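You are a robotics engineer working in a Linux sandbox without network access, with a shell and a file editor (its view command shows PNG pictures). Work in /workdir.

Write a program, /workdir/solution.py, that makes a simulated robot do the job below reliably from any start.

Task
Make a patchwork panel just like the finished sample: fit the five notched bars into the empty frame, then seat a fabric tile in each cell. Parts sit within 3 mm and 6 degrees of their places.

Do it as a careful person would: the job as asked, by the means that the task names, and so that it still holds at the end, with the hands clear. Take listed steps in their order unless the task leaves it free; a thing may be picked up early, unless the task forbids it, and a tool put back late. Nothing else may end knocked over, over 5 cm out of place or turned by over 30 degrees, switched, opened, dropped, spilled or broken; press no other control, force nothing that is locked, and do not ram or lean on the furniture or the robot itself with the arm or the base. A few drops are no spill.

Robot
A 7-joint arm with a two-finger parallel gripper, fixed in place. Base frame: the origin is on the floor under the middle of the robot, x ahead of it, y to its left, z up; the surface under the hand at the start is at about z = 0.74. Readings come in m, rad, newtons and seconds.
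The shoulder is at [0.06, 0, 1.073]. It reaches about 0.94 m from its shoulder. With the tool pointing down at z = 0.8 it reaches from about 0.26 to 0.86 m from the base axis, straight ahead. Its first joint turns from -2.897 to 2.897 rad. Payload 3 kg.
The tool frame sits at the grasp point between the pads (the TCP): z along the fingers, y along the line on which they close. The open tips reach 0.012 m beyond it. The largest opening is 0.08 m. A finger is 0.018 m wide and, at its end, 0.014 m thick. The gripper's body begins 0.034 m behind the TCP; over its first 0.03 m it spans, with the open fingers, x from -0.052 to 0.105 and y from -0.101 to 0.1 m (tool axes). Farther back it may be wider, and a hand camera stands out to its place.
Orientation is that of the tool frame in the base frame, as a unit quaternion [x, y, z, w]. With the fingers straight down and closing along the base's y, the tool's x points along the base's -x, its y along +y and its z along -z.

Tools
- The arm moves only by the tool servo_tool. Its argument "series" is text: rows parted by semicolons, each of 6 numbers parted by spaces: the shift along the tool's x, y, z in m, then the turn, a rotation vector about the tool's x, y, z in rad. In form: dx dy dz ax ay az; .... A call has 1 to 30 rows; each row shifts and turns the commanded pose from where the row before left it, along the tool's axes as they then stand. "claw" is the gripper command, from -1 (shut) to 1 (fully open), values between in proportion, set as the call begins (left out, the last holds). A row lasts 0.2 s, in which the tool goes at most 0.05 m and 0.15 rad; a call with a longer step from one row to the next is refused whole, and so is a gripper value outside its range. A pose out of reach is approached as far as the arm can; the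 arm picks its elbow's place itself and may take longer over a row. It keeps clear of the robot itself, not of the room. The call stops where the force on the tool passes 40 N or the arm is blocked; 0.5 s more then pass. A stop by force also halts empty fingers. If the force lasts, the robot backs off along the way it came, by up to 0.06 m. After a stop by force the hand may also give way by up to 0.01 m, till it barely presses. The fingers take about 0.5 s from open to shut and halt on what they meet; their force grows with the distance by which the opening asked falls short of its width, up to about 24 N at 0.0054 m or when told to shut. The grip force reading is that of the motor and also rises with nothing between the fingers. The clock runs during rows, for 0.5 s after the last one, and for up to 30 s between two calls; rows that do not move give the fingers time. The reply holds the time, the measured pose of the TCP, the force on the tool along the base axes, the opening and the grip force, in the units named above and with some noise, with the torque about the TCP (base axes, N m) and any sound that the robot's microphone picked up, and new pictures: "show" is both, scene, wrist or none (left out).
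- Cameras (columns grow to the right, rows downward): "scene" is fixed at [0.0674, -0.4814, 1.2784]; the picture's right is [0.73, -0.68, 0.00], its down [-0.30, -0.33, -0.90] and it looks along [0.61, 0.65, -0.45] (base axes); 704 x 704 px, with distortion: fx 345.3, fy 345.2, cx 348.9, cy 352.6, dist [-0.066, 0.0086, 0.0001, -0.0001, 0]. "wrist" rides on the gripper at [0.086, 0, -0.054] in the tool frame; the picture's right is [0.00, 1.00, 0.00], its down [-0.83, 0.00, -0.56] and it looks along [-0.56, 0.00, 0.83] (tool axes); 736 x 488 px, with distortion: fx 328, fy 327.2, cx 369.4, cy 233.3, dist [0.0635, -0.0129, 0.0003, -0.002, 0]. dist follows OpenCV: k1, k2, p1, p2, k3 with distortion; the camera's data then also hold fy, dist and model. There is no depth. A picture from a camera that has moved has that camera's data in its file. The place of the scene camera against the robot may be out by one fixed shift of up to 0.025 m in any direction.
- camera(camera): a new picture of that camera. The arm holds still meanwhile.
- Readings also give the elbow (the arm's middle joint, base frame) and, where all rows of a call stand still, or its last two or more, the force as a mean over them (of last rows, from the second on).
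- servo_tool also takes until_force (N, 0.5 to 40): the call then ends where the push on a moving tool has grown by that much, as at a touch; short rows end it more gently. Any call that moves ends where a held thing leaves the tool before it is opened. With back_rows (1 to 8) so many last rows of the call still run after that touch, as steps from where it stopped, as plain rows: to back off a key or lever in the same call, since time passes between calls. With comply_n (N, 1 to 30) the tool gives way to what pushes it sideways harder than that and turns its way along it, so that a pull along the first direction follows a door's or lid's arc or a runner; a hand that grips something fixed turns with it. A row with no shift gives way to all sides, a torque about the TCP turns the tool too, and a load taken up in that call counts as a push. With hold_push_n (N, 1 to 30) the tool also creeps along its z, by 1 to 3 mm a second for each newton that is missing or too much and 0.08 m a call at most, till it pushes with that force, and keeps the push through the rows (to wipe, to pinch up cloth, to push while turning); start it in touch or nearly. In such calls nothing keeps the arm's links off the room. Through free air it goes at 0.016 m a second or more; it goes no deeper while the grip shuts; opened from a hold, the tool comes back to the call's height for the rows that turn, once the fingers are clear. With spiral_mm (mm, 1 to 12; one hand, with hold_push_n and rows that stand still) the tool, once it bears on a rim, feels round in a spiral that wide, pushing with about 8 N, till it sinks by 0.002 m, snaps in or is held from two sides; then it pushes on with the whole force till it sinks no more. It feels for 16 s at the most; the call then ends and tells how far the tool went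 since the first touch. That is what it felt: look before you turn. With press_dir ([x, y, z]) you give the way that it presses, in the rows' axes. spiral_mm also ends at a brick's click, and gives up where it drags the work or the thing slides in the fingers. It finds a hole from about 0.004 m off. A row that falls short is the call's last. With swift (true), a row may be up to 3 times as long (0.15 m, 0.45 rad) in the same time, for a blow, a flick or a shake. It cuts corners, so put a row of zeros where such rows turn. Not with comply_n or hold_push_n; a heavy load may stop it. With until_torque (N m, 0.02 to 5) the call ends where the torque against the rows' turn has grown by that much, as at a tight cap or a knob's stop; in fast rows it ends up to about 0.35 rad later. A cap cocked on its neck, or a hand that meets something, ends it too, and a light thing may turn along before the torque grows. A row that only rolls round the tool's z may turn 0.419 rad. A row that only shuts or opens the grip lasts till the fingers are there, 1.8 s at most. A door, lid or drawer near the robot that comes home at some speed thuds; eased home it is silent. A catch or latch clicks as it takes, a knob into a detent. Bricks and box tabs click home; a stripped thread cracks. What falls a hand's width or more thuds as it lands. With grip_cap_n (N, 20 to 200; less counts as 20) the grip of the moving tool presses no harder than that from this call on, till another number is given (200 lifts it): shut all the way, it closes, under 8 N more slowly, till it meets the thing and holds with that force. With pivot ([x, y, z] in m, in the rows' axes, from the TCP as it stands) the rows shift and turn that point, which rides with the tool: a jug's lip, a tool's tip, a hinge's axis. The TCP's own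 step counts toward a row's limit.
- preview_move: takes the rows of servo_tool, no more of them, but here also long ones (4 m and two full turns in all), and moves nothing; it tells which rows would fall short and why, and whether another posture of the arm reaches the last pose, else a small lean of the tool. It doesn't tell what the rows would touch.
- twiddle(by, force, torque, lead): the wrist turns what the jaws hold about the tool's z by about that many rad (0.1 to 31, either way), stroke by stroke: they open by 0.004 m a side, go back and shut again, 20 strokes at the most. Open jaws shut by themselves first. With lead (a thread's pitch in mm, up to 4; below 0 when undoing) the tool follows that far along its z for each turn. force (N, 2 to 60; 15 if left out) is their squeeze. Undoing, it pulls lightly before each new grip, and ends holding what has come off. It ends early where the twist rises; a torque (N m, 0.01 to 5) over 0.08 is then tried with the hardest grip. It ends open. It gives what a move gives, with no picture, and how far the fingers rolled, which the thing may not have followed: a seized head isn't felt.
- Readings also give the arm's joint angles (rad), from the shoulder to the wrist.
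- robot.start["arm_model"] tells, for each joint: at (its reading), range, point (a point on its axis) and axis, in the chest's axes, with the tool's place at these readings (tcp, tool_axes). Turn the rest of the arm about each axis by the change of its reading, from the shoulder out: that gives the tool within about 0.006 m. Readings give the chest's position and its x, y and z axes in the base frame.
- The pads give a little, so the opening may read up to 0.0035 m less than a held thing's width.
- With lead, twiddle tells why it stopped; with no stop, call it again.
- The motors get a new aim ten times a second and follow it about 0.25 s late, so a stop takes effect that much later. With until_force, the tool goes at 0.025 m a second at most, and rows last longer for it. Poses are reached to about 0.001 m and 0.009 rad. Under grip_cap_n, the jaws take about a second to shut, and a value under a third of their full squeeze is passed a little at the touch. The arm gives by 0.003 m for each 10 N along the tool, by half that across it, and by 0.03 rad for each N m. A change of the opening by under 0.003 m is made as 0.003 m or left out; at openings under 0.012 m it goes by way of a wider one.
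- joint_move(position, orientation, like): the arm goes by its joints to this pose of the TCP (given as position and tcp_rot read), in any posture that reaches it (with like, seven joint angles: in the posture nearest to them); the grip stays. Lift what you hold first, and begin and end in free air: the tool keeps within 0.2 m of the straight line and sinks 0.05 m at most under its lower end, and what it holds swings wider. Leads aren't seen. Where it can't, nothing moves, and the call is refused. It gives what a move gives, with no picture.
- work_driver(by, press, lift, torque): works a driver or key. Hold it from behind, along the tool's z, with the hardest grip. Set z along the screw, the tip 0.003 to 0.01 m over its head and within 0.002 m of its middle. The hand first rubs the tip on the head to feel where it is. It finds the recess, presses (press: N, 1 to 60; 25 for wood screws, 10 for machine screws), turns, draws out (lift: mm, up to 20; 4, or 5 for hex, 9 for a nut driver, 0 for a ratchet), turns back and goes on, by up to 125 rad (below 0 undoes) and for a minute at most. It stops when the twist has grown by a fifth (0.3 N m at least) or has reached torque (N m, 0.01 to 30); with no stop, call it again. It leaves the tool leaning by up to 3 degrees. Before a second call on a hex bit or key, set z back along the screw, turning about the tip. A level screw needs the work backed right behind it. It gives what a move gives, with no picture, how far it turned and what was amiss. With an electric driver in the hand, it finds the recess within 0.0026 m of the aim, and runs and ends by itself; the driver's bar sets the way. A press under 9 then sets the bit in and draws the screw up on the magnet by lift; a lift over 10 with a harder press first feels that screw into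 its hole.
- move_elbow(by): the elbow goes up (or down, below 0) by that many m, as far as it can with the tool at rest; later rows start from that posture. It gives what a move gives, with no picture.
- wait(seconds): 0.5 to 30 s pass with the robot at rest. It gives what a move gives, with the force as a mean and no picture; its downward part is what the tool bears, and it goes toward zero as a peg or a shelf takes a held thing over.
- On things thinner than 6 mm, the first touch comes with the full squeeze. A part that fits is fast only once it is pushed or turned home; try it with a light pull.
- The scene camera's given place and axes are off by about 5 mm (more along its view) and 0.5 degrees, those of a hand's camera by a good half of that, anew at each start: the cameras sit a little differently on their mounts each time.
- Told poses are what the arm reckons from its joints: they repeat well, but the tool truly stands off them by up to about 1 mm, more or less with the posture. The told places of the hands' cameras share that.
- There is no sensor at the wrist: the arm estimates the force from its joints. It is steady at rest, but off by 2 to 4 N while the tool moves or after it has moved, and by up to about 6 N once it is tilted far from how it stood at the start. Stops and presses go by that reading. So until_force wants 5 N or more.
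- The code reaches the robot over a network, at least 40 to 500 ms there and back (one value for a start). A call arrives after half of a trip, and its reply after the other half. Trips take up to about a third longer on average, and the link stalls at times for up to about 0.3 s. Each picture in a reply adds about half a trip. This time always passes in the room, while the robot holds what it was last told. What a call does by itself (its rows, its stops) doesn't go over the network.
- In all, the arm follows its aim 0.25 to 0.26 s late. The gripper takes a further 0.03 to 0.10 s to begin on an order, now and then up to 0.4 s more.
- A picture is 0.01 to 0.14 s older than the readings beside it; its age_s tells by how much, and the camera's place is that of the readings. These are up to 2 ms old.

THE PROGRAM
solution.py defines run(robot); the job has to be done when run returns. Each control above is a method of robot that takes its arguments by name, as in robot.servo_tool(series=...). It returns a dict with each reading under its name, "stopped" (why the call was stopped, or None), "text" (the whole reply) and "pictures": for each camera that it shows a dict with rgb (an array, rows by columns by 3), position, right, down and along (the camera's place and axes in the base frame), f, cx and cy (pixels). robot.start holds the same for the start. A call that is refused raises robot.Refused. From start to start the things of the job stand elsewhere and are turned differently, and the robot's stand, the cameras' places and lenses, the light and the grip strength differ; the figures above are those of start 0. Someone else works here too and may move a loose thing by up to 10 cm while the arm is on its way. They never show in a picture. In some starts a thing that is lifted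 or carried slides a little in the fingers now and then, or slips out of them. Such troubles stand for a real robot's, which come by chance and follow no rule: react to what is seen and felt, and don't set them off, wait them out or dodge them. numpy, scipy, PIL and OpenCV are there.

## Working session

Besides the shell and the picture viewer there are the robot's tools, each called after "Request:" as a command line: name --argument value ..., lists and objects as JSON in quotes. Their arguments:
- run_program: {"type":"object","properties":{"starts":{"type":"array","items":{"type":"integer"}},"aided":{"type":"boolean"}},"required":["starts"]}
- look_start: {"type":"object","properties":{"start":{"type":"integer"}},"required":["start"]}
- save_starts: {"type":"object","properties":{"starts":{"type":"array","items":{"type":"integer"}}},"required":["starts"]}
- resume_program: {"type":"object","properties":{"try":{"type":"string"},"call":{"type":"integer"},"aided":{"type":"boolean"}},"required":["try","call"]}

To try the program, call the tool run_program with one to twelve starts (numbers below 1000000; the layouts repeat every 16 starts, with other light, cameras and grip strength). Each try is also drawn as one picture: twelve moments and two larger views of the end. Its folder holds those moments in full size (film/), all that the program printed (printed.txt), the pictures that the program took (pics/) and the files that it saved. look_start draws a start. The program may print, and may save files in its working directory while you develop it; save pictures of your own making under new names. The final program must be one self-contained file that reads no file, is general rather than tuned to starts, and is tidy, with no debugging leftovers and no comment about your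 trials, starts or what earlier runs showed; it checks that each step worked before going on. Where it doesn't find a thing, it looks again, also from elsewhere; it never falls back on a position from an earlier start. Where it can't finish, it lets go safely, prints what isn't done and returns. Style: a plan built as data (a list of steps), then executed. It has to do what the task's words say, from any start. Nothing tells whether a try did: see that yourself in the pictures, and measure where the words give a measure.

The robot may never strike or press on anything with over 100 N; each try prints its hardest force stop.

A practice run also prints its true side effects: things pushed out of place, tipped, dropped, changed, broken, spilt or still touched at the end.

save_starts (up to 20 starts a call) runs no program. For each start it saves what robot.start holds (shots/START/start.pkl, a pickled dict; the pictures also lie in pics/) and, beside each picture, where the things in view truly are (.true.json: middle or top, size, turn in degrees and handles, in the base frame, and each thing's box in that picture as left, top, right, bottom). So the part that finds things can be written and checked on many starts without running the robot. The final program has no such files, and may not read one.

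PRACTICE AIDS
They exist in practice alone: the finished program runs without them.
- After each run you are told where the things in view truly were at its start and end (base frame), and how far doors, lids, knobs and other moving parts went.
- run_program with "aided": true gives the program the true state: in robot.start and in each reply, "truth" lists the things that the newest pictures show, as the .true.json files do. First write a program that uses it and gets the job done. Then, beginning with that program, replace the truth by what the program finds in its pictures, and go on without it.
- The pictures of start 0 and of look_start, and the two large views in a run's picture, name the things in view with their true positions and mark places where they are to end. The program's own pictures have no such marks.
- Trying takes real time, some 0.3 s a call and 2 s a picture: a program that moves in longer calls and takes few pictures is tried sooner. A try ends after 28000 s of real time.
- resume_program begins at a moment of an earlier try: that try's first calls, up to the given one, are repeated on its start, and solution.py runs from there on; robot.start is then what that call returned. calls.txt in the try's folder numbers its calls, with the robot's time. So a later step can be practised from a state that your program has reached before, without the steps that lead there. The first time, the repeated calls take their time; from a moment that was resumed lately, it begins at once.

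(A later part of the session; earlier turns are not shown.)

Request:
run_program --starts '[18,28,29,30]'

```text
start 18: the program ran to its end; ended at 308 s after 151 calls; force stops 0; side effects: panel bar1 is still touched; picture: runs/021_start18/film.png
truly, at the start (base frame, m): empty panel frame middle [0.71, 0.17, 0.752], turned -90.0 degrees; long lattice bar middle [0.608, 0.325, 0.747], turned 4.0 degrees; long lattice bar middle [0.566, 0.602, 0.747], turned -7.0 degrees; short lattice bar middle [0.723, 0.445, 0.762], turned -95.0 degrees; short lattice bar middle [0.684, 0.448, 0.762], turned -95.0 degrees; short lattice bar middle [0.644, 0.452, 0.762], turned -95.0 degrees; red fabric tile middle [0.648, -0.033, 0.752], turned -145.0 degrees; two-colour fabric tile middle [0.758, -0.135, 0.752], turned -109.0 degrees; two-colour fabric tile middle [0.611, -0.149, 0.752], turned -84.0 degrees; red fabric tile middle [0.871, -0.119, 0.752], turned -82.0 degrees; yellow fabric tile middle [0.542, 0.416, 0.752], turned 65.0 degrees; blue fabric tile middle [0.438, 0.056, 0.752], turned -168.0 degrees; blue fabric tile middle [0.545, 0.094, 0.752], turned -6.0 degrees; yellow fabric tile middle [0.589, -0.248, 0.752], turned 101.0 degrees; red fabric tile middle [0.778, -0.269, 0.752], turned 56.0 degrees; two-colour fabric tile middle [0.511, -0.074, 0.752], turned -91.0 degrees
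truly, at the end (base frame, m): empty panel frame middle [0.71, 0.17, 0.752], turned -90.0 degrees; long lattice bar middle [0.682, 0.113, 0.766], turned 90.0 degrees; long lattice bar middle [0.681, 0.17, 0.777], turned -90.0 degrees; short lattice bar middle [0.723, 0.445, 0.762], turned -95.0 degrees; short lattice bar middle [0.684, 0.448, 0.762], turned -95.0 degrees; short lattice bar middle [0.644, 0.452, 0.762], turned -95.0 degrees; red fabric tile middle [0.648, -0.033, 0.752], turned -145.0 degrees; two-colour fabric tile middle [0.611, -0.149, 0.752], turned -84.0 degrees; yellow fabric tile middle [0.542, 0.416, 0.752], turned 65.0 degrees; blue fabric tile middle [0.438, 0.056, 0.752], turned -168.0 degrees; blue fabric tile middle [0.545, 0.094, 0.752], turned -6.0 degrees; yellow fabric tile middle [0.589, -0.248, 0.752], turned 101.0 degrees; two-colour fabric tile middle [0.511, -0.074, 0.752], turned -91.0 degrees; red fabric tile middle [0.867, 0.299, 0.752], turned 121.0 degrees; lattice bar rest middle [0.723, 0.445, 0.75], turned -95.0 degrees; finished sample middle [0.989, 0.105, 0.838], turned -92.0 degrees

start 28: the program ran to its end; ended at 632 s after 338 calls; force stops 0; side effects: none; picture: runs/021_start28/film.png
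truly, at the start (base frame, m): empty panel frame middle [0.477, 0.027, 0.752], turned 57.0 degrees; long lattice bar middle [0.765, 0.326, 0.762], turned -84.0 degrees; long lattice bar middle [0.725, 0.322, 0.762], turned -84.0 degrees; short lattice bar middle [0.686, 0.317, 0.762], turned -84.0 degrees; short lattice bar middle [0.646, 0.313, 0.762], turned -84.0 degrees; short lattice bar middle [0.606, 0.309, 0.762], turned -84.0 degrees; red fabric tile middle [0.685, -0.016, 0.752], turned 153.0 degrees; two-colour fabric tile middle [0.671, -0.352, 0.752], turned 85.0 degrees; two-colour fabric tile middle [0.484, -0.183, 0.752], turned 61.0 degrees; red fabric tile middle [0.763, -0.437, 0.752], turned 151.0 degrees; yellow fabric tile middle [0.469, 0.28, 0.752], turned 77.0 degrees; blue fabric tile middle [0.377, -0.205, 0.752], turned 122.0 degrees; blue fabric tile middle [0.57, 0.471, 0.752], turned -86.0 degrees; yellow fabric tile middle [0.864, -0.26, 0.752], turned -128.0 degrees; red fabric tile middle [0.776, -0.137, 0.752], turned 6.0 degrees; two-colour fabric tile middle [0.472, -0.335, 0.752], turned 48.0 degrees
truly, at the end (base frame, m): empty panel frame middle [0.477, 0.027, 0.752], turned 57.0 degrees; long lattice bar middle [0.453, 0.042, 0.757], turned -123.0 degrees; long lattice bar middle [0.501, 0.011, 0.757], turned -123.0 degrees; short lattice bar middle [0.508, 0.075, 0.757], turned -33.0 degrees; short lattice bar middle [0.477, 0.026, 0.757], turned -33.0 degrees; short lattice bar middle [0.446, -0.022, 0.757], turned -33.0 degrees; red fabric tile middle [0.382, -0.015, 0.762], turned 147.0 degrees; two-colour fabric tile middle [0.671, -0.352, 0.752], turned 85.0 degrees; two-colour fabric tile middle [0.498, -0.039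, 0.778], turned -78.0 degrees; red fabric tile middle [0.763, -0.437, 0.752], turned 151.0 degrees; yellow fabric tile middle [0.59, 0.131, 0.764], turned 148.0 degrees; blue fabric tile middle [0.48, 0.084, 0.776], turned -123.0 degrees; blue fabric tile middle [0.57, 0.471, 0.752], turned -86.0 degrees; yellow fabric tile middle [0.864, -0.26, 0.752], turned -128.0 degrees; red fabric tile middle [0.691, 0.274, 0.769], turned 96.0 degrees; two-colour fabric tile middle [0.284, 0.032, 0.752], turned 162.0 degrees

start 29: the program ran to its end; ended at 416 s after 262 calls; force stops 0; side effects: none; picture: runs/021_start29/film.png
truly, at the start (base frame, m): empty panel frame middle [0.628, 0.028, 0.752], turned 162.0 degrees; long lattice bar middle [0.74, 0.322, 0.762], turned -85.0 degrees; long lattice bar middle [0.701, 0.318, 0.762], turned -85.0 degrees; short lattice bar middle [0.661, 0.315, 0.762], turned -85.0 degrees; short lattice bar middle [0.621, 0.311, 0.762], turned -85.0 degrees; short lattice bar middle [0.581, 0.308, 0.762], turned -85.0 degrees; red fabric tile middle [0.779, -0.233, 0.752], turned -57.0 degrees; two-colour fabric tile middle [0.664, -0.171, 0.752], turned -122.0 degrees; two-colour fabric tile middle [0.566, -0.206, 0.752], turned -96.0 degrees; red fabric tile middle [0.695, -0.297, 0.752], turned 122.0 degrees; yellow fabric tile middle [0.385, 0.383, 0.752], turned 32.0 degrees; blue fabric tile middle [0.692, -0.403, 0.752], turned -5.0 degrees; blue fabric tile middle [0.604, 0.48, 0.752], turned 116.0 degrees; yellow fabric tile middle [0.41, -0.354, 0.752], turned 98.0 degrees; red fabric tile middle [0.611, -0.352, 0.752], turned 54.0 degrees; two-colour fabric tile middle [0.615, -0.278, 0.752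], turned -87.0 degrees
truly, at the end (base frame, m): empty panel frame middle [0.628, 0.028, 0.752], turned 162.0 degrees; long lattice bar middle [0.637, 0.056, 0.757], turned -18.0 degrees; long lattice bar middle [0.619, 0.001, 0.757], turned -18.0 degrees; short lattice bar middle [0.628, 0.028, 0.757], turned -108.0 degrees; short lattice bar middle [0.574, 0.046, 0.757], turned -108.0 degrees; two-colour fabric tile middle [0.664, -0.171, 0.752], turned -122.0 degrees; two-colour fabric tile middle [0.566, -0.206, 0.752], turned -96.0 degrees; red fabric tile middle [0.695, -0.297, 0.752], turned 122.0 degrees; yellow fabric tile middle [0.385, 0.383, 0.752], turned 32.0 degrees; blue fabric tile middle [0.692, -0.403, 0.752], turned -5.0 degrees; blue fabric tile middle [0.685, 0.041, 0.776], turned 72.0 degrees; yellow fabric tile middle [0.41, -0.354, 0.752], turned 98.0 degrees; red fabric tile middle [0.564, 0.109, 0.762], turned 72.0 degrees; two-colour fabric tile middle [0.615, -0.278, 0.752], turned -87.0 degrees; two-colour fabric tile middle [0.565, 0.005, 0.783], turned 158.0 degrees; red fabric tile middle [0.529, 0.001, 0.762], turned -108.0 degrees

start 30: the program ran to its end; ended at 599 s after 323 calls; force stops 0; side effects: none; picture: runs/021_start30/film.png
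truly, at the start (base frame, m): empty panel frame middle [0.724, -0.064, 0.752], turned -90.0 degrees; long lattice bar middle [0.723, 0.239, 0.762], turned -86.0 degrees; long lattice bar middle [0.684, 0.236, 0.762], turned -86.0 degrees; short lattice bar middle [0.644, 0.233, 0.762], turned -86.0 degrees; short lattice bar middle [0.604, 0.23, 0.762], turned -86.0 degrees; short lattice bar middle [0.564, 0.227, 0.762], turned -86.0 degrees; red fabric tile middle [0.678, -0.302, 0.752], turned 26.0 degrees; two-colour fabric tile middle [0.819, -0.346, 0.752], turned -100.0 degrees; two-colour fabric tile middle [0.669, -0.454, 0.752], turned -90.0 degrees; red fabric tile middle [0.402, -0.191, 0.752], turned -174.0 degrees; yellow fabric tile middle [0.614, 0.371, 0.752], turned -26.0 degrees; blue fabric tile middle [0.57, -0.367, 0.752], turned -172.0 degrees; blue fabric tile middle [0.908, 0.106, 0.752], turned 92.0 degrees; yellow fabric tile middle [0.572, -0.499, 0.752], turned -170.0 degrees; red fabric tile middle [0.504, -0.156, 0.752], turned -110.0 degrees; two-colour fabric tile middle [0.487, -0.251, 0.752], turned 72.0 degrees
truly, at the end (base frame, m): empty panel frame middle [0.72, -0.066, 0.752], turned -89.0 degrees; long lattice bar middle [0.748, -0.066, 0.757], turned -89.0 degrees; long lattice bar middle [0.691, -0.066, 0.757], turned -89.0 degrees; short lattice bar middle [0.72, -0.123, 0.757], turned 1.0 degrees; short lattice bar middle [0.72, -0.066, 0.757], turned 1.0 degrees; short lattice bar middle [0.719, -0.009, 0.757], turned 1.0 degrees; red fabric tile middle [0.678, -0.302, 0.752], turned 26.0 degrees; two-colour fabric tile middle [0.819, -0.346, 0.752], turned -100.0 degrees; two-colour fabric tile middle [0.669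, -0.454, 0.752], turned -90.0 degrees; red fabric tile middle [0.662, 0.02, 0.762], turned -179.0 degrees; yellow fabric tile middle [0.672, -0.208, 0.769], turned -22.0 degrees; blue fabric tile middle [0.749, -0.115, 0.776], turned 174.0 degrees; blue fabric tile middle [0.908, 0.107, 0.752], turned 92.0 degrees; yellow fabric tile middle [0.572, -0.499, 0.752], turned -170.0 degrees; red fabric tile middle [0.776, 0.02, 0.762], turned -179.0 degrees; two-colour fabric tile middle [0.885, 0.056, 0.761], turned 56.0 degrees
```

```bash
cd /workdir && ls && ls src dev bak && wc -l src/*.py && cat dev/build.sh && cat src/a_core.py src/b_shapes.py
```

```text
bak
crop.py
dev
lib.py
pics
runs
shots
solution.py
src
start0
summ.py
bak:
sol_013.py
src_015
src_017
src_020
src_1426

dev:
base0.py
base1.py
build.sh
col.py
colours.npy
colours.py
colplot.py
confirms.py
data.py
dims.py
dims2.py
far.py
final.py
geo.py
heldpics.py
hook.py
layouts.pkl
layouts.py
mat.py
meas2.py
meas_frame.py
mont.py
pics.py
probe.py
replay.py
sub.py
sum.sh
t1.py
t2.py
t3.py
t4.py
t5.py
t6.py
t7.py
t8.py
why.py
x_drops.py
x_play.py
zoom.py

src:
a_core.py
b_shapes.py
c_view.py
d_fit.py
e_scene.py
f_arm.py
g_grips.py
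h_work.py
i_plan.py
  155 src/a_core.py
  186 src/b_shapes.py
   99 src/c_view.py
  142 src/d_fit.py
  237 src/e_scene.py
  150 src/f_arm.py
  101 src/g_grips.py
  351 src/h_work.py
   39 src/i_plan.py
 1460 total
#!/bin/bash
# builds solution.py from src; "dev" appends the logging hooks; an extra file may follow
cd /workdir
cat src/*.py > lib.py
cp lib.py solution.py
for f in "$@"; do cat $f >> solution.py; done
python3 -c "import ast;ast.parse(open('solution.py').read())"
"""Build a patchwork panel like the sample: five lattice bars, then twelve tiles.

The hand camera surveys the table, reads the sample and calibrates itself on
the frame.  The plan is a list of steps; each step finds its part afresh, picks
it up, measures it in the fingers, lines it up with its place and checks the
result.  Lengths are in metres, angles in radians, poses are 4 x 4 matrices.
"""
import itertools
from collections import Counter, namedtuple

import cv2
import numpy as np
from scipy.optimize import differential_evolution, least_squares
from scipy.spatial.transform import Rotation

# ---------------------------------------------------------------- dimensions

TABLE_Z = 0.74
PITCH = 0.0572
COLUMNS, ROWS = 4, 3
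FRAME_LENGTH, FRAME_WIDTH, FRAME_HEIGHT = 0.2568, 0.1996, 0.024
FRAME_FLOOR = 0.010
OPENING_LENGTH, OPENING_WIDTH = 0.2208, 0.1636
SLOT_WIDTH, SLOT_DEPTH = 0.0088, 0.008
BAR_WIDTH, BAR_HEIGHT = 0.008, 0.014
BAR_LENGTH = {"long": 0.236, "short": 0.1788}
BAR_COUNT = {"long": ROWS - 1, "short": COLUMNS - 1}
TILE_SIDE, TILE_HEIGHT, TILE_CORNER, TILE_FOOT = 0.04775, 0.0245, 0.0017, 0.0014
TILE_SHOULDER, TILE_BROW, TILE_BROW_SIDE = 0.0203, 0.0226, 0.0453
RACK_LENGTH, RACK_WIDTH, RACK_PLATE, RACK_PITCH, RACK_SEAT = 0.2, 0.15, 0.006, 0.04, 0.015
RAIL_INNER, RAIL_OUTER, RAIL_TOP = 0.052, 0.068, 0.0205
SAMPLE_SLOPE = np.radians(60)

QUARTER = np.pi / 2
UP = np.array([0.0, 0.0, 1.0])


class Trouble(Exception):
    """A step did not work out; the message says what was seen or felt."""


# ------------------------------------------------------------------ geometry

def pose(position=(0, 0, 0), rotation=np.eye(3)):
    """A pose, or a stack of them."""
    result = np.zeros(np.broadcast_shapes(np.shape(position)[:-1], np.shape(rotation)[:-2]) + (4, 4))
    result[..., :3, 3], result[..., :3, :3], result[..., 3, 3] = position, rotation, 1
    return result


def flat_pose(x, y, z, yaw=0.0):
    c, s = np.cos(yaw), np.sin(yaw)
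    return np.array([[c, -s, 0, x], [s, c, 0, y], [0, 0, 1, z], [0, 0, 0, 1]], float)


def twist_pose(twist):
    """The pose for a shift (first three numbers) and a rotation vector."""
    return pose(twist[:3], Rotation.from_rotvec(twist[3:]).as_matrix())


def pose_twist(matrix):
    return np.r_[matrix[:3, 3], Rotation.from_matrix(matrix[:3, :3]).as_rotvec()]


def inverse(matrix):
    return pose(-matrix[:3, :3].T @ matrix[:3, 3], matrix[:3, :3].T)


def apply(matrix, points):
    return np.asarray(points, float) @ matrix[:3, :3].T + matrix[:3, 3]


def yaw_of(matrix):
    return np.arctan2(matrix[1, 0], matrix[0, 0])


def levelled(matrix, z):
    return flat_pose(*matrix[:2, 3], z, yaw_of(matrix))


def tilt_of(matrix):
    return np.arccos(np.clip(matrix[2, 2], -1, 1))


def wrap(angle, period=2 * np.pi):
    return (angle + period / 2) % period - period / 2


def unit(vectors):
    return vectors / np.maximum(np.linalg.norm(vectors, axis=-1, keepdims=True), 1e-12)


def grid(*axes):
    return np.stack(np.meshgrid(*axes, indexing="ij"), -1).reshape(-1, len(axes))


class Boxes(namedtuple("Boxes", "centre axes half")):
    """Oriented boxes: centres (n, 3), axes as columns (n, 3, 3), half sizes (n, 3)."""

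    @staticmethod
    def spanning(spans):
        """Boxes from rows of (x0, x1, y0, y1, z0, z1)."""
        spans = np.array(spans, float).reshape(-1, 3, 2)
        return Boxes(spans.mean(2), np.tile(np.eye(3), (len(spans), 1, 1)),
                     abs(spans[..., 1] - spans[..., 0]) / 2)

    @staticmethod
    def joined(groups):
        return Boxes(*(np.concatenate(field) for field in zip(Boxes.spanning([]), *groups)))

    def moved(self, matrix):
        return Boxes(apply(matrix, self.centre), matrix[:3, :3] @ self.axes, self.half)

    def grown(self, margin):
        return Boxes(self.centre, self.axes, self.half + margin)

    def chosen(self, which):
        return Boxes(self.centre[which], self.axes[which], self.half[which])

    def near(self, point, distance):
        return self.chosen(np.linalg.norm(self.centre - point, axis=1) < distance + np.linalg.norm(self.half, axis=1))

    def lattice(self, count=2):
        """For each box, count ** 3 points that fill it; by default its corners."""
        steps = grid(*[np.linspace(-1, 1, count)] * 3)
        return self.centre[:, None] + np.einsum("nij,nkj->nki", self.axes, steps * self.half[:, None])

    def hide(self, eye, points):
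        """Which points have a box between them and the eye."""
        hidden = np.zeros(len(points), bool)
        for centre, axes, half in zip(*self):
            start, ray = (eye - centre) @ axes, (points - eye) @ axes + 1e-12
            first, second = (-half - start) / ray, (half - start) / ray
            enter, leave = np.minimum(first, second).max(1), np.maximum(first, second).min(1)
            hidden |= (enter < leave) & (enter < 1) & (leave > 0)
        return hidden

    def gaps(self, other):
        """Separation of every pair of boxes (below 0: overlap), by separating axes."""
        offset = other.centre[None] - self.centre[:, None]
        result = (np.linalg.norm(offset, axis=2) - np.linalg.norm(self.half, axis=1)[:, None]
                  - np.linalg.norm(other.half, axis=1)[None])
        i, j = np.nonzero(result < 0.03)
        a, b = self.axes[i].transpose(0, 2, 1), other.axes[j].transpose(0, 2, 1)
        crossed = unit(np.cross(a[:, :, None], b[:, None]).reshape(-1, 9, 3))
        lines = np.concatenate([a, b, crossed], 1)
        apart = (abs(lines @ offset[i, j, :, None]) - abs(lines @ self.axes[i]) @ self.half[i, :, None]
                 - abs(lines @ other.axes[j]) @ other.half[j, :, None])[..., 0]
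        result[i, j] = np.where(lines.any(2), apart, -1).max(1)
        return result


NOTHING = Boxes.spanning([])


# -------------------------------------------------------------------- shapes

class Shape:
    """Boxes (for collisions and occlusion) and sampled edges (for fitting).

    An edge is (start, end, normal of one face, normal of the other face).
    The samples of short edges weigh more, as they alone fix a bar's ends.
    """

    def __init__(self, boxes, edges=(), spacing=0.004, rounding=0.0, outline_only=False):
        self.boxes, self.rounding, self.outline_only = boxes, rounding, outline_only
        rows, weights = [], []
        for start, end, first, second in (np.array(edge, float) for edge in edges):
            length = np.linalg.norm(end - start)
            count = max(5, round(length / spacing))
            inset = min(0.002 / length, 0.22)
            for share in np.linspace(inset, 1 - inset, count):
                rows.append([start + share * (end - start), unit(end - start), unit(first), unit(second)])
                weights.append(5 / count)
        self.weight = np.array(weights) ** 0.7
        self.point, self.tangent, self.first, self.second = np.reshape(rows, (-1, 4, 3)).transpose(1, 0, 2)


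def mirrored(edges, *axes):
    """The edges together with their mirror images in the given axes."""
    edges = np.array(edges, float)
    for axis in axes:
        edges = np.concatenate([edges, edges * np.where(np.arange(3) == axis, -1, 1)])
    return list(edges)


def lattice_lines(cells):
    """Where the bars run between so many cells."""
    return (np.arange(1, cells) - cells / 2) * PITCH


def stretches(length, gaps):
    """What is left of a line of this length between slots at the given places."""
    cuts = [-length / 2] + [gap + side * SLOT_WIDTH / 2 for gap in gaps for side in (-1, 1)] + [length / 2]
    return list(zip(cuts[::2], cuts[1::2]))


def frame_shape():
    """Origin on the table under the middle, x along the length."""
    def long_walls(length, width, inner_length, inner_width, cells):
        z, outer, inner = FRAME_HEIGHT, width / 2, inner_width / 2
        back, half = inner + SLOT_DEPTH, SLOT_WIDTH / 2
        edges = [((-length / 2, outer, z), (length / 2, outer, z), UP, (0, 1, 0))]
        for a, b in stretches(inner_length, lattice_lines(cells)):
            edges.append(((a, inner, z), (b, inner, z), UP, (0, -1, 0)))
        for x in lattice_lines(cells):
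            edges.append(((x - half, back, z), (x + half, back, z), UP, (0, -1, 0)))
            edges += [((x + s * half, inner, z), (x + s * half, back, z), UP, (-s, 0, 0)) for s in (-1, 1)]
        spans = [(-length / 2, length / 2, s * back, s * outer, 0, z) for s in (-1, 1)]
        spans += [(a, b, s * inner, s * back, 0, z)
                  for a, b in stretches(length, lattice_lines(cells)) for s in (-1, 1)]
        return np.array(mirrored(edges, 1)), np.array(spans)

    edges, spans = long_walls(FRAME_LENGTH, FRAME_WIDTH, OPENING_LENGTH, OPENING_WIDTH, COLUMNS)
    end_edges, end_spans = long_walls(FRAME_WIDTH, FRAME_LENGTH, OPENING_WIDTH, OPENING_LENGTH, ROWS)
    floor = (-FRAME_LENGTH / 2, FRAME_LENGTH / 2, -FRAME_WIDTH / 2, FRAME_WIDTH / 2, 0, FRAME_FLOOR)
    return Shape(Boxes.spanning([floor, *spans, *end_spans[:, [2, 3, 0, 1, 4, 5]]]),
                 [*edges, *end_edges[..., [1, 0, 2]]], spacing=0.004, rounding=0.0003)


def bar_shape(kind):
    """Origin under the middle, x along it; long bars are notched above, short ones below."""
    length, y, z = BAR_LENGTH[kind], BAR_WIDTH / 2, BAR_HEIGHT
    whole = [(-length / 2, length / 2)]
    cut = stretches(length, lattice_lines(COLUMNS if kind == "long" else ROWS))
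    upper, lower = (cut, whole) if kind == "long" else (whole, cut)
    edges = []
    for pieces, level, outer, facing in ((upper, z / 2, z, UP), (lower, z / 2, 0, -UP)):
        for a, b in pieces:
            edges += mirrored([((a, y, outer), (b, y, outer), facing, (0, 1, 0))], 1)
            for x, side in ((a, -1), (b, 1)):
                edges.append(((x, -y, outer), (x, y, outer), facing, (side, 0, 0)))
                edges += mirrored([((x, y, level), (x, y, outer), (side, 0, 0), (0, 1, 0))], 1)
    spans = [(a, b, -y, y, z / 2, z) for a, b in upper] + [(a, b, -y, y, 0, z / 2) for a, b in lower]
    return Shape(Boxes.spanning(spans), edges, spacing=0.003, rounding=0.0006)


def tile_shape():
    """Origin under the middle; the blue half of a two-colour tile lies toward (1, 1)."""
    side, top, low, high = TILE_SIDE / 2, TILE_BROW_SIDE / 2, TILE_SHOULDER, TILE_BROW
    bevel, flat = np.array([high - low, 0, side - top]), side - TILE_CORNER
    edges = np.array([((side, -flat, TILE_FOOT), (side, flat, TILE_FOOT), (1, 0, 0), -UP),
                      ((side, -flat, low), (side, flat, low), (1, 0, 0), bevel),
                      ((top, -flat, high), (top, flat, high), bevel, UP),
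                      *mirrored([((side, flat, 0), (side, flat, low), (1, 0, 0), (1, 1, 0))], 1)], float)
    turned = [edge @ flat_pose(0, 0, 0, k * QUARTER)[:3, :3].T for k in range(4) for edge in edges]
    return Shape(Boxes.spanning([(-side, side, -side, side, 0, low), (-0.018, 0.018, -0.018, 0.018, low, TILE_HEIGHT)]),
                 turned, spacing=0.002, outline_only=True)


def rack_shape():
    """Origin on the table under the middle; the bars lie along x, across two toothed rails."""
    x, y, z = RACK_WIDTH / 2, RACK_LENGTH / 2, RACK_PLATE
    teeth = stretches(RACK_LENGTH, RACK_PITCH * np.arange(-2, 3))
    edges = [((x, -y, z), (x, y, z), UP, (1, 0, 0))]
    edges += mirrored([((0, y, z), (RAIL_INNER, y, z), UP, (0, 1, 0))], 1)
    edges += [((rail, a, RAIL_TOP), (rail, b, RAIL_TOP), UP, (side, 0, 0))
              for a, b in teeth for rail, side in ((RAIL_INNER, -1), (RAIL_OUTER, 1))]
    edges += mirrored([((RAIL_INNER, y, RAIL_TOP), (RAIL_OUTER, y, RAIL_TOP), UP, (0, 1, 0))], 1)
    spans = [(s * RAIL_INNER, s * RAIL_OUTER, a, b, 0, top)
             for a, b, top in [(-y, y, RACK_SEAT), *((a, b, RAIL_TOP) for a, b in teeth)] for s in (-1, 1)]
    return Shape(Boxes.spanning([(-x, x, -y, y, 0, z), *spans]), mirrored(edges, 0), rounding=0.0005)


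# The sample panel on its easel, whose origin is on the table under the middle
# of its front edge, with x toward the back.  The panel's y runs up the slope.
PANEL_ON_EASEL = (pose((0.094, 0, 0.096), Rotation.from_euler("y", -SAMPLE_SLOPE).as_matrix())
                  @ flat_pose(0, 0, 0, -QUARTER))


def easel_shape():
    x, y = FRAME_LENGTH / 2, FRAME_WIDTH / 2
    stand = Boxes.spanning([(0, 0.184, -0.12, 0.12, 0, 0.008), (0, 0.02, -0.12, 0.12, 0, 0.037),
                            (0.07, 0.184, -0.1, 0.1, 0, 0.05), (0.12, 0.16, -0.1, 0.1, 0, 0.14)])
    panel = Boxes.spanning([(-x, x, -y, y, 0, FRAME_HEIGHT), (-0.11, 0.11, -0.082, 0.082, 0, 0.035)])
    rim = mirrored([((0, y, FRAME_HEIGHT), (x, y, FRAME_HEIGHT), UP, (0, 1, 0)),
                    ((x, -y, FRAME_HEIGHT), (x, y, FRAME_HEIGHT), UP, (1, 0, 0))], 0)
    turn = PANEL_ON_EASEL[:3, :3].T
    edges = [(*apply(PANEL_ON_EASEL, edge[:2]), *(edge[2:] @ turn)) for edge in rim]
    edges.append(((0, -0.12, 0), (0, 0.12, 0), (-1, 0, 0), -UP))
    return Shape(Boxes.joined([stand, panel.moved(PANEL_ON_EASEL)]), edges)


def finger_boxes(opening):
    """The fingers in the tool frame: tips first, then their shanks."""
    gap = opening / 2
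    parts = [(0.009, 0, 0.014, -0.006, 0.012), (0.0105, 0.005, 0.02, -0.016, -0.006),
             (0.0105, 0.009, 0.0265, -0.036, -0.016)]
    return Boxes.spanning([(-x, x, s * (gap + inner), s * (gap + outer), low, high)
                           for x, inner, outer, low, high in parts for s in (-1, 1)])


HAND = Boxes.spanning([
    (-0.019, 0.019, -0.095, 0.095, -0.044, -0.034),  # underside of the palm
    (-0.025, 0.025, -0.103, 0.101, -0.07, -0.044),   # palm
    (-0.032, 0.032, -0.105, 0.101, -0.13, -0.07),    # back of the hand
    (-0.053, -0.02, -0.025, 0.025, -0.095, -0.04),   # block opposite the camera
    (0.07, 0.111, -0.018, 0.018, -0.082, -0.041),    # camera
    (0.02, 0.08, -0.008, 0.008, -0.105, -0.062),     # camera boom
    (-0.055, 0.055, -0.075, 0.095, -0.28, -0.13)])   # wrist

TILE_KINDS = ("red", "yellow", "blue", "two-colour")
SHAPES = {"frame": frame_shape(), "rack": rack_shape(), "easel": easel_shape(),
          **{kind: bar_shape(kind) for kind in BAR_LENGTH}, **dict.fromkeys(TILE_KINDS, tile_shape())}


class Body:
    """A thing on the table.  While it is held, its pose is in the tool frame."""

    def __init__(self, kind, matrix):
        self.kind, self.pose, self.held = kind, matrix, False
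        self.seat = None  # its pose in the frame, once it is fitted

    @property
    def shape(self):
        return SHAPES[self.kind]

    @property
    def is_bar(self):
        return self.kind in BAR_LENGTH

    @property
    def size(self):
        return np.array((BAR_LENGTH[self.kind], BAR_WIDTH, BAR_HEIGHT) if self.is_bar else (TILE_SIDE, TILE_SIDE, TILE_HEIGHT))

    @property
    def is_racked(self):
        return self.is_bar and not self.held and abs(self.pose[2, 3] - TABLE_Z - RACK_SEAT) < 0.001

    @property
    def xy(self):
        return self.pose[:2, 3]

    def pose_in(self, view):
        return view.tool @ self.pose if self.held else self.pose


def boxes_of(bodies):
    return Boxes.joined([body.shape.boxes.moved(body.pose) for body in bodies if not body.held])
```

```bash
cd /workdir && cat src/c_view.py src/d_fit.py
```

```text
# ------------------------------------------------------------------ pictures

OTHER, TABLE, DARK, WOOD, CREAM, RED, YELLOW, BLUE, HIDDEN = range(9)


def tool_pose(reply):
    return pose(reply["position"], Rotation.from_quat(reply["tcp_rot"]).as_matrix())


def told_camera_pose(picture):
    axes = np.array([picture["right"], picture["down"], picture["along"]]).T
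    return pose(picture["position"], Rotation.from_matrix(axes).as_matrix())


class Eye:
    """What is known about the hand camera: its mount and the table's tint in it."""

    def __init__(self, reply):
        self.told_mount = inverse(tool_pose(reply)) @ told_camera_pose(reply["pictures"]["wrist"])
        self.mount = self.told_mount.copy()
        self.tint = np.zeros(2)

    def learn_tint(self, views):
        """The commonest colour within reach of the arm is the table's."""
        spots = grid(np.arange(0.3, 0.9, 0.01), np.arange(-0.4, 0.4, 0.01), [TABLE_Z])
        tints = np.concatenate([view.sample(view.chroma(), spots[view.shows(spots)]) for view in views])
        counts, a, b = np.histogram2d(*tints.T, bins=100, range=[(-1, 1), (-1, 1)])
        i, j = np.unravel_index(cv2.GaussianBlur(counts, (0, 0), 1).argmax(), counts.shape)
        self.tint = np.median(tints[np.hypot(*(tints - (a[i] + 0.01, b[j] + 0.01)).T) < 0.08], axis=0)


class View:
    """A picture of the hand camera with the pose that it was taken from."""

    def __init__(self, reply, eye):
        self.picture, self.eye = reply["pictures"]["wrist"], eye
        self.tool = told_camera_pose(self.picture) @ inverse(eye.told_mount)
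        self.fingers = Boxes.joined([finger_boxes(reply["gripper_width"]), HAND.chosen([0])]).grown(0.0015)
        self.image = cv2.GaussianBlur(np.asarray(self.picture["rgb"], np.float32), (0, 0), 0.7)
        self._materials = None

    @property
    def camera(self):
        return self.tool @ self.eye.mount

    def project(self, points):
        local = apply(inverse(self.camera), points)
        depth = np.maximum(local[..., 2], 1e-4)
        x, y = local[..., 0] / depth, local[..., 1] / depth
        k1, k2, p1, p2, k3 = self.picture.get("dist", np.zeros(5))
        r2 = np.minimum(x * x + y * y, 2.5)
        radial = 1 + r2 * (k1 + r2 * (k2 + r2 * k3))
        xy = np.clip(x * y, -2, 2)
        u = x * radial + 2 * p1 * xy + p2 * (r2 + 2 * np.minimum(x * x, 2.5))
        v = y * radial + 2 * p2 * xy + p1 * (r2 + 2 * np.minimum(y * y, 2.5))
        return np.stack([self.picture["f"] * u + self.picture["cx"],
                         self.picture.get("fy", self.picture["f"]) * v + self.picture["cy"]], -1)

    def shows(self, points, screens=NOTHING, border=3):
        """Which points are in the picture and hidden neither by the fingers nor by the screens."""
        pixels = self.project(points)
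        seen = ((pixels > border) & (pixels < np.array(self.image.shape[1::-1]) - 1 - border)).all(1)
        blocks = Boxes.joined([self.fingers.moved(self.tool), screens])
        seen[seen] = ~blocks.hide(self.camera[:3, 3], points[seen])
        return seen

    def sample(self, image, points):
        pixels = np.rint(self.project(points)).astype(int)
        return image[np.clip(pixels[..., 1], 0, image.shape[0] - 1), np.clip(pixels[..., 0], 0, image.shape[1] - 1)]

    def chroma(self):
        """log(red / green) and log(blue / green): these hardly change with the shade."""
        logs = np.log(cv2.GaussianBlur(self.image, (0, 0), 0.8) + 8)
        return logs[..., ::2] - logs[..., 1:2]

    def materials(self, screens):
        """For each pixel its material; HIDDEN at the border, the fingers and the screens."""
        if self._materials is None:
            a, b = np.moveaxis(self.chroma() - self.eye.tint, 2, 0)
            warmth, pink, glaring = a - b, a + b, self.image[..., 1] > 210
            rules = {RED: (a > 0.75) & (b > -0.55), YELLOW: b < np.where(glaring, -0.65, -0.95), BLUE: warmth < -0.3,
                     TABLE: (abs(warmth) < 0.16) & (abs(pink) < 0.14), DARK: (warmth > 0.2) & (pink > -0.02) & ~glaring,
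                     WOOD: warmth > 0.56, CREAM: (warmth > 0.3) | glaring}
            self._materials = np.select(list(rules.values()), list(rules), OTHER).astype(np.uint8)
        result, camera = self._materials.copy(), self.camera
        result[[0, -1]] = result[:, [0, -1]] = HIDDEN
        for points in Boxes.joined([self.fingers.moved(self.tool), screens]).lattice(9):
            local = apply(inverse(camera), points)
            points = points[np.hypot(local[:, 0], local[:, 1]) < 3 * local[:, 2]]
            if len(points):
                cv2.fillConvexPoly(result, cv2.convexHull(np.int32(np.rint(self.project(points)))), HIDDEN)
        return result

    def faces(self, points):
        """Which points of the table lie near enough and steeply enough below the camera."""
        offset = self.camera[:3, 3] - points
        return np.hypot(offset[..., 0], offset[..., 1]) < 1.25 * offset[..., 2]


# ------------------------------------------------------------ fitting shapes

# How far a pose may be off: shifts along, then turns about the body's x, y, z.
ON_TABLE = np.array([0.01, 0.01, 1e-5, 1e-5, 1e-5, 0.2])
NEAR_TABLE = np.array([0.01, 0.01, 0.001, 0.004, 0.004, 0.2])
ANYWHERE = np.array([0.01, 0.01, 0.005, 0.03, 0.03, 0.2])
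PROFILE_STEP = 0.5


def visible_edges(body, view, screens):
    """The body's edge samples that show in the view: their weights, pixels and
    directions there, and how far they move across these as the body moves."""
    shape, matrix = body.shape, body.pose_in(view)
    ray = unit(apply(inverse(matrix), view.camera[:3, 3]) - shape.point)
    first, second = (ray * shape.first).sum(1), (ray * shape.second).sum(1)
    outline = (first > 0) != (second > 0)
    crease = (np.minimum(first, second) > 0.2) & (not shape.outline_only)
    middle, grazing = unit(shape.first + shape.second), unit(np.cross(shape.tangent, ray))
    grazing *= np.sign((grazing * middle).sum(1))[:, None]
    local = shape.point + shape.rounding * (np.where(outline[:, None], grazing, middle) - shape.first - shape.second)
    blocks = Boxes.joined([screens.grown(-0.0004), shape.boxes.moved(matrix).grown(-0.0004 - shape.rounding / 2)])
    used = (outline | crease) & (abs((ray * shape.tangent).sum(1)) < 0.96)
    front, back = np.where(first[:, None] > 0, (shape.first, shape.second), (shape.second, shape.first))
    on_face = shape.point + 0.0015 * unit(front * (front * back).sum(1, keepdims=True) - back)
    for points in (local, on_face):
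        used[used] = view.shows(apply(matrix, points[used]), blocks)
    local = local[used]
    pixels = view.project(apply(matrix, local))
    slopes = np.stack([view.project(apply(matrix, local + 1e-5 * axis)) - pixels for axis in np.eye(3)], 2) / 1e-5
    along = unit(np.einsum("nij,nj->ni", slopes, shape.tangent[used]))
    shift = np.einsum("ni,nij->nj", along[:, ::-1] * (-1, 1), slopes)
    return shape.weight[used], pixels, along, np.c_[shift, np.cross(local, shift)]


def contrast_across(view, pixels, along, offsets):
    if not len(pixels):
        return np.zeros((0, len(offsets)))
    line = pixels[:, None] + offsets[:, None] * along[:, None, ::-1] * (-1, 1)
    profile = sum(cv2.remap(view.image, np.float32(line + side * along[:, None]), None, cv2.INTER_LINEAR,
                            borderMode=cv2.BORDER_REPLICATE) for side in (-1.5, 0, 1.5)) / 3
    brightness = np.linalg.norm(profile.mean(1), axis=1)[:, None] + 40
    return np.linalg.norm(np.gradient(profile, PROFILE_STEP, axis=1), axis=2) / brightness


class Trace:
    """A body's edges in some views, with the contrast found across each of them."""

    def __init__(self, body, views, screens, reach):
        weights, pixels, along, jacobians = zip(*(visible_edges(body, view, screens) for view in views))
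        self.weight, self.jacobian = np.concatenate(weights), np.concatenate(jacobians)
        count = int(np.ceil(reach(self.jacobian) / PROFILE_STEP)) + 2
        self.offsets = PROFILE_STEP * np.arange(-count, count + 1)
        self.contrast = np.concatenate([contrast_across(*edges, self.offsets) for edges in zip(views, pixels, along)])

    def nearest_edges(self):
        """For each sample: the offset of the likeliest edge in pixels, and whether there is one."""
        before, here, after = self.contrast[:, :-2], self.contrast[:, 1:-1], self.contrast[:, 2:]
        offsets = self.offsets[1:-1]
        score = np.where((here > before) & (here >= after), here, 0) * np.exp(-(offsets / offsets[-1]) ** 2)
        rows, best = np.arange(len(score)), score.argmax(1)
        a, b, c = before[rows, best], here[rows, best], after[rows, best]
        found = (score[rows, best] > 0) & (b > 0.018)
        return offsets[best] + PROFILE_STEP * np.where(found, (a - c) / np.minimum(a - 2 * b + c, -1e-9) / 2, 0), found


def search_pose(body, views, screens, spans):
    """Move the body to the pose within the spans (a twist) whose edges meet the most contrast.

    The range is cut in three along each axis, again and again, keeping the
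    pieces that could still hold the best pose.  Returns the evidence for it.
    """
    trace = Trace(body, views, screens, lambda jacobian: min(80, np.max(abs(jacobian) @ spans, initial=1)))
    if len(trace.weight) < 12:
        return 0.0
    some = slice(None, None, 1 + len(trace.weight) // 300)
    jacobian = trace.jacobian[some] / PROFILE_STEP
    evidence = (trace.contrast / (trace.contrast + 0.12) - 0.17)[some] * trace.weight[some, None]
    twists, rows, middle = np.zeros((1, 6)), np.arange(len(jacobian)), len(trace.offsets) // 2
    while True:
        cut = abs(jacobian).max(0) * spans > 1
        spans = np.where(cut, spans / 3, 0)
        twists = (twists[:, None] + 2 * spans * grid(*((0, -1, 1) if axis else [0] for axis in cut))).reshape(-1, 6)
        radii, bound = np.int32(abs(jacobian) @ spans), evidence.copy()
        for radius in np.unique(radii):
            bound[radii == radius] = cv2.dilate(evidence[radii == radius], np.ones((1, 2 * radius + 1), np.uint8))
        votes = bound[rows, np.clip(np.rint(twists @ jacobian.T).astype(int) + middle, 0, 2 * middle)].sum(1)
        twists = twists[np.argsort(-votes, kind="stable")[:200]]
        if not cut.any():
            body.pose = body.pose @ twist_pose(twists[0])
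            return votes.max() * some.step


def refine_pose(body, views, screens, leeway):
    """Fit the body's edges to the picture; returns the share of them that were found in place."""
    start = body.pose
    for pixels in (4, 3, 2, 2):
        trace = Trace(body, views, screens, lambda _: pixels)
        offsets, found = trace.nearest_edges()
        if found.sum() < 12:
            body.pose = start
            return 0.0
        jacobian, offsets = trace.jacobian[found], offsets[found]
        drift, twist, stiffness = pose_twist(inverse(start) @ body.pose), np.zeros(6), np.diag(4 / leeway ** 2)
        for scale in np.geomspace(pixels / 2, pixels / 5, 6):
            weighted = jacobian.T / (1 + ((offsets - jacobian @ twist) / scale) ** 2)
            twist = np.linalg.solve(weighted @ jacobian + stiffness, weighted @ offsets - stiffness @ drift)
        body.pose = body.pose @ twist_pose(twist)
    return np.sum(abs(offsets - jacobian @ twist) < 1) / len(found)


def fit_pose(body, view, screens, leeway=ON_TABLE, shift=0.006, turn=0.05):
    """Search over the table's plane, then refine; returns the share of edges found in place."""
    search_pose(body, [view], screens, np.array([shift, shift, 0, 0, 0, turn]))
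    return refine_pose(body, [view], screens, leeway)


def calibrate_mount(eye, frame, views, screens):
    """Find the camera's mount and the frame's pose on which views from several sides agree."""
    def unpack(x):
        return eye.told_mount @ twist_pose(x[:6]), flat_pose(x[6], x[7], TABLE_Z, x[8])

    def errors(x):
        mount, place = unpack(x)
        misfits = [pose_twist(inverse(place) @ tool @ mount @ seen) / np.repeat([0.0004, 0.002], 3)
                   for tool, seen in sightings]
        return np.concatenate([*misfits, x[:6] / np.repeat([0.004, 0.006], 3)])

    for shift, turn in ((0.02, 0.04), (0.01, 0.03), (0.003, 0.01)):
        sightings = []
        for view in views:
            seen = Body(frame.kind, frame.pose)
            for share in (1, 0.3):
                search_pose(seen, [view], screens, share * np.array([shift, shift, 0.7 * shift, 0, 0, turn]))
            if refine_pose(seen, [view], screens, ANYWHERE) > 0.75:
                sightings.append((view.tool, inverse(view.camera) @ seen.pose))
        if sightings:
            guess = np.r_[np.zeros(6), frame.xy, yaw_of(frame.pose)]
            eye.mount, frame.pose = unpack(least_squares(errors, guess, x_scale=0.001, loss="soft_l1").x)
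    if len(sightings) < max(4, 0.7 * len(views)):
        raise Trouble("the views of the frame do not agree")
```

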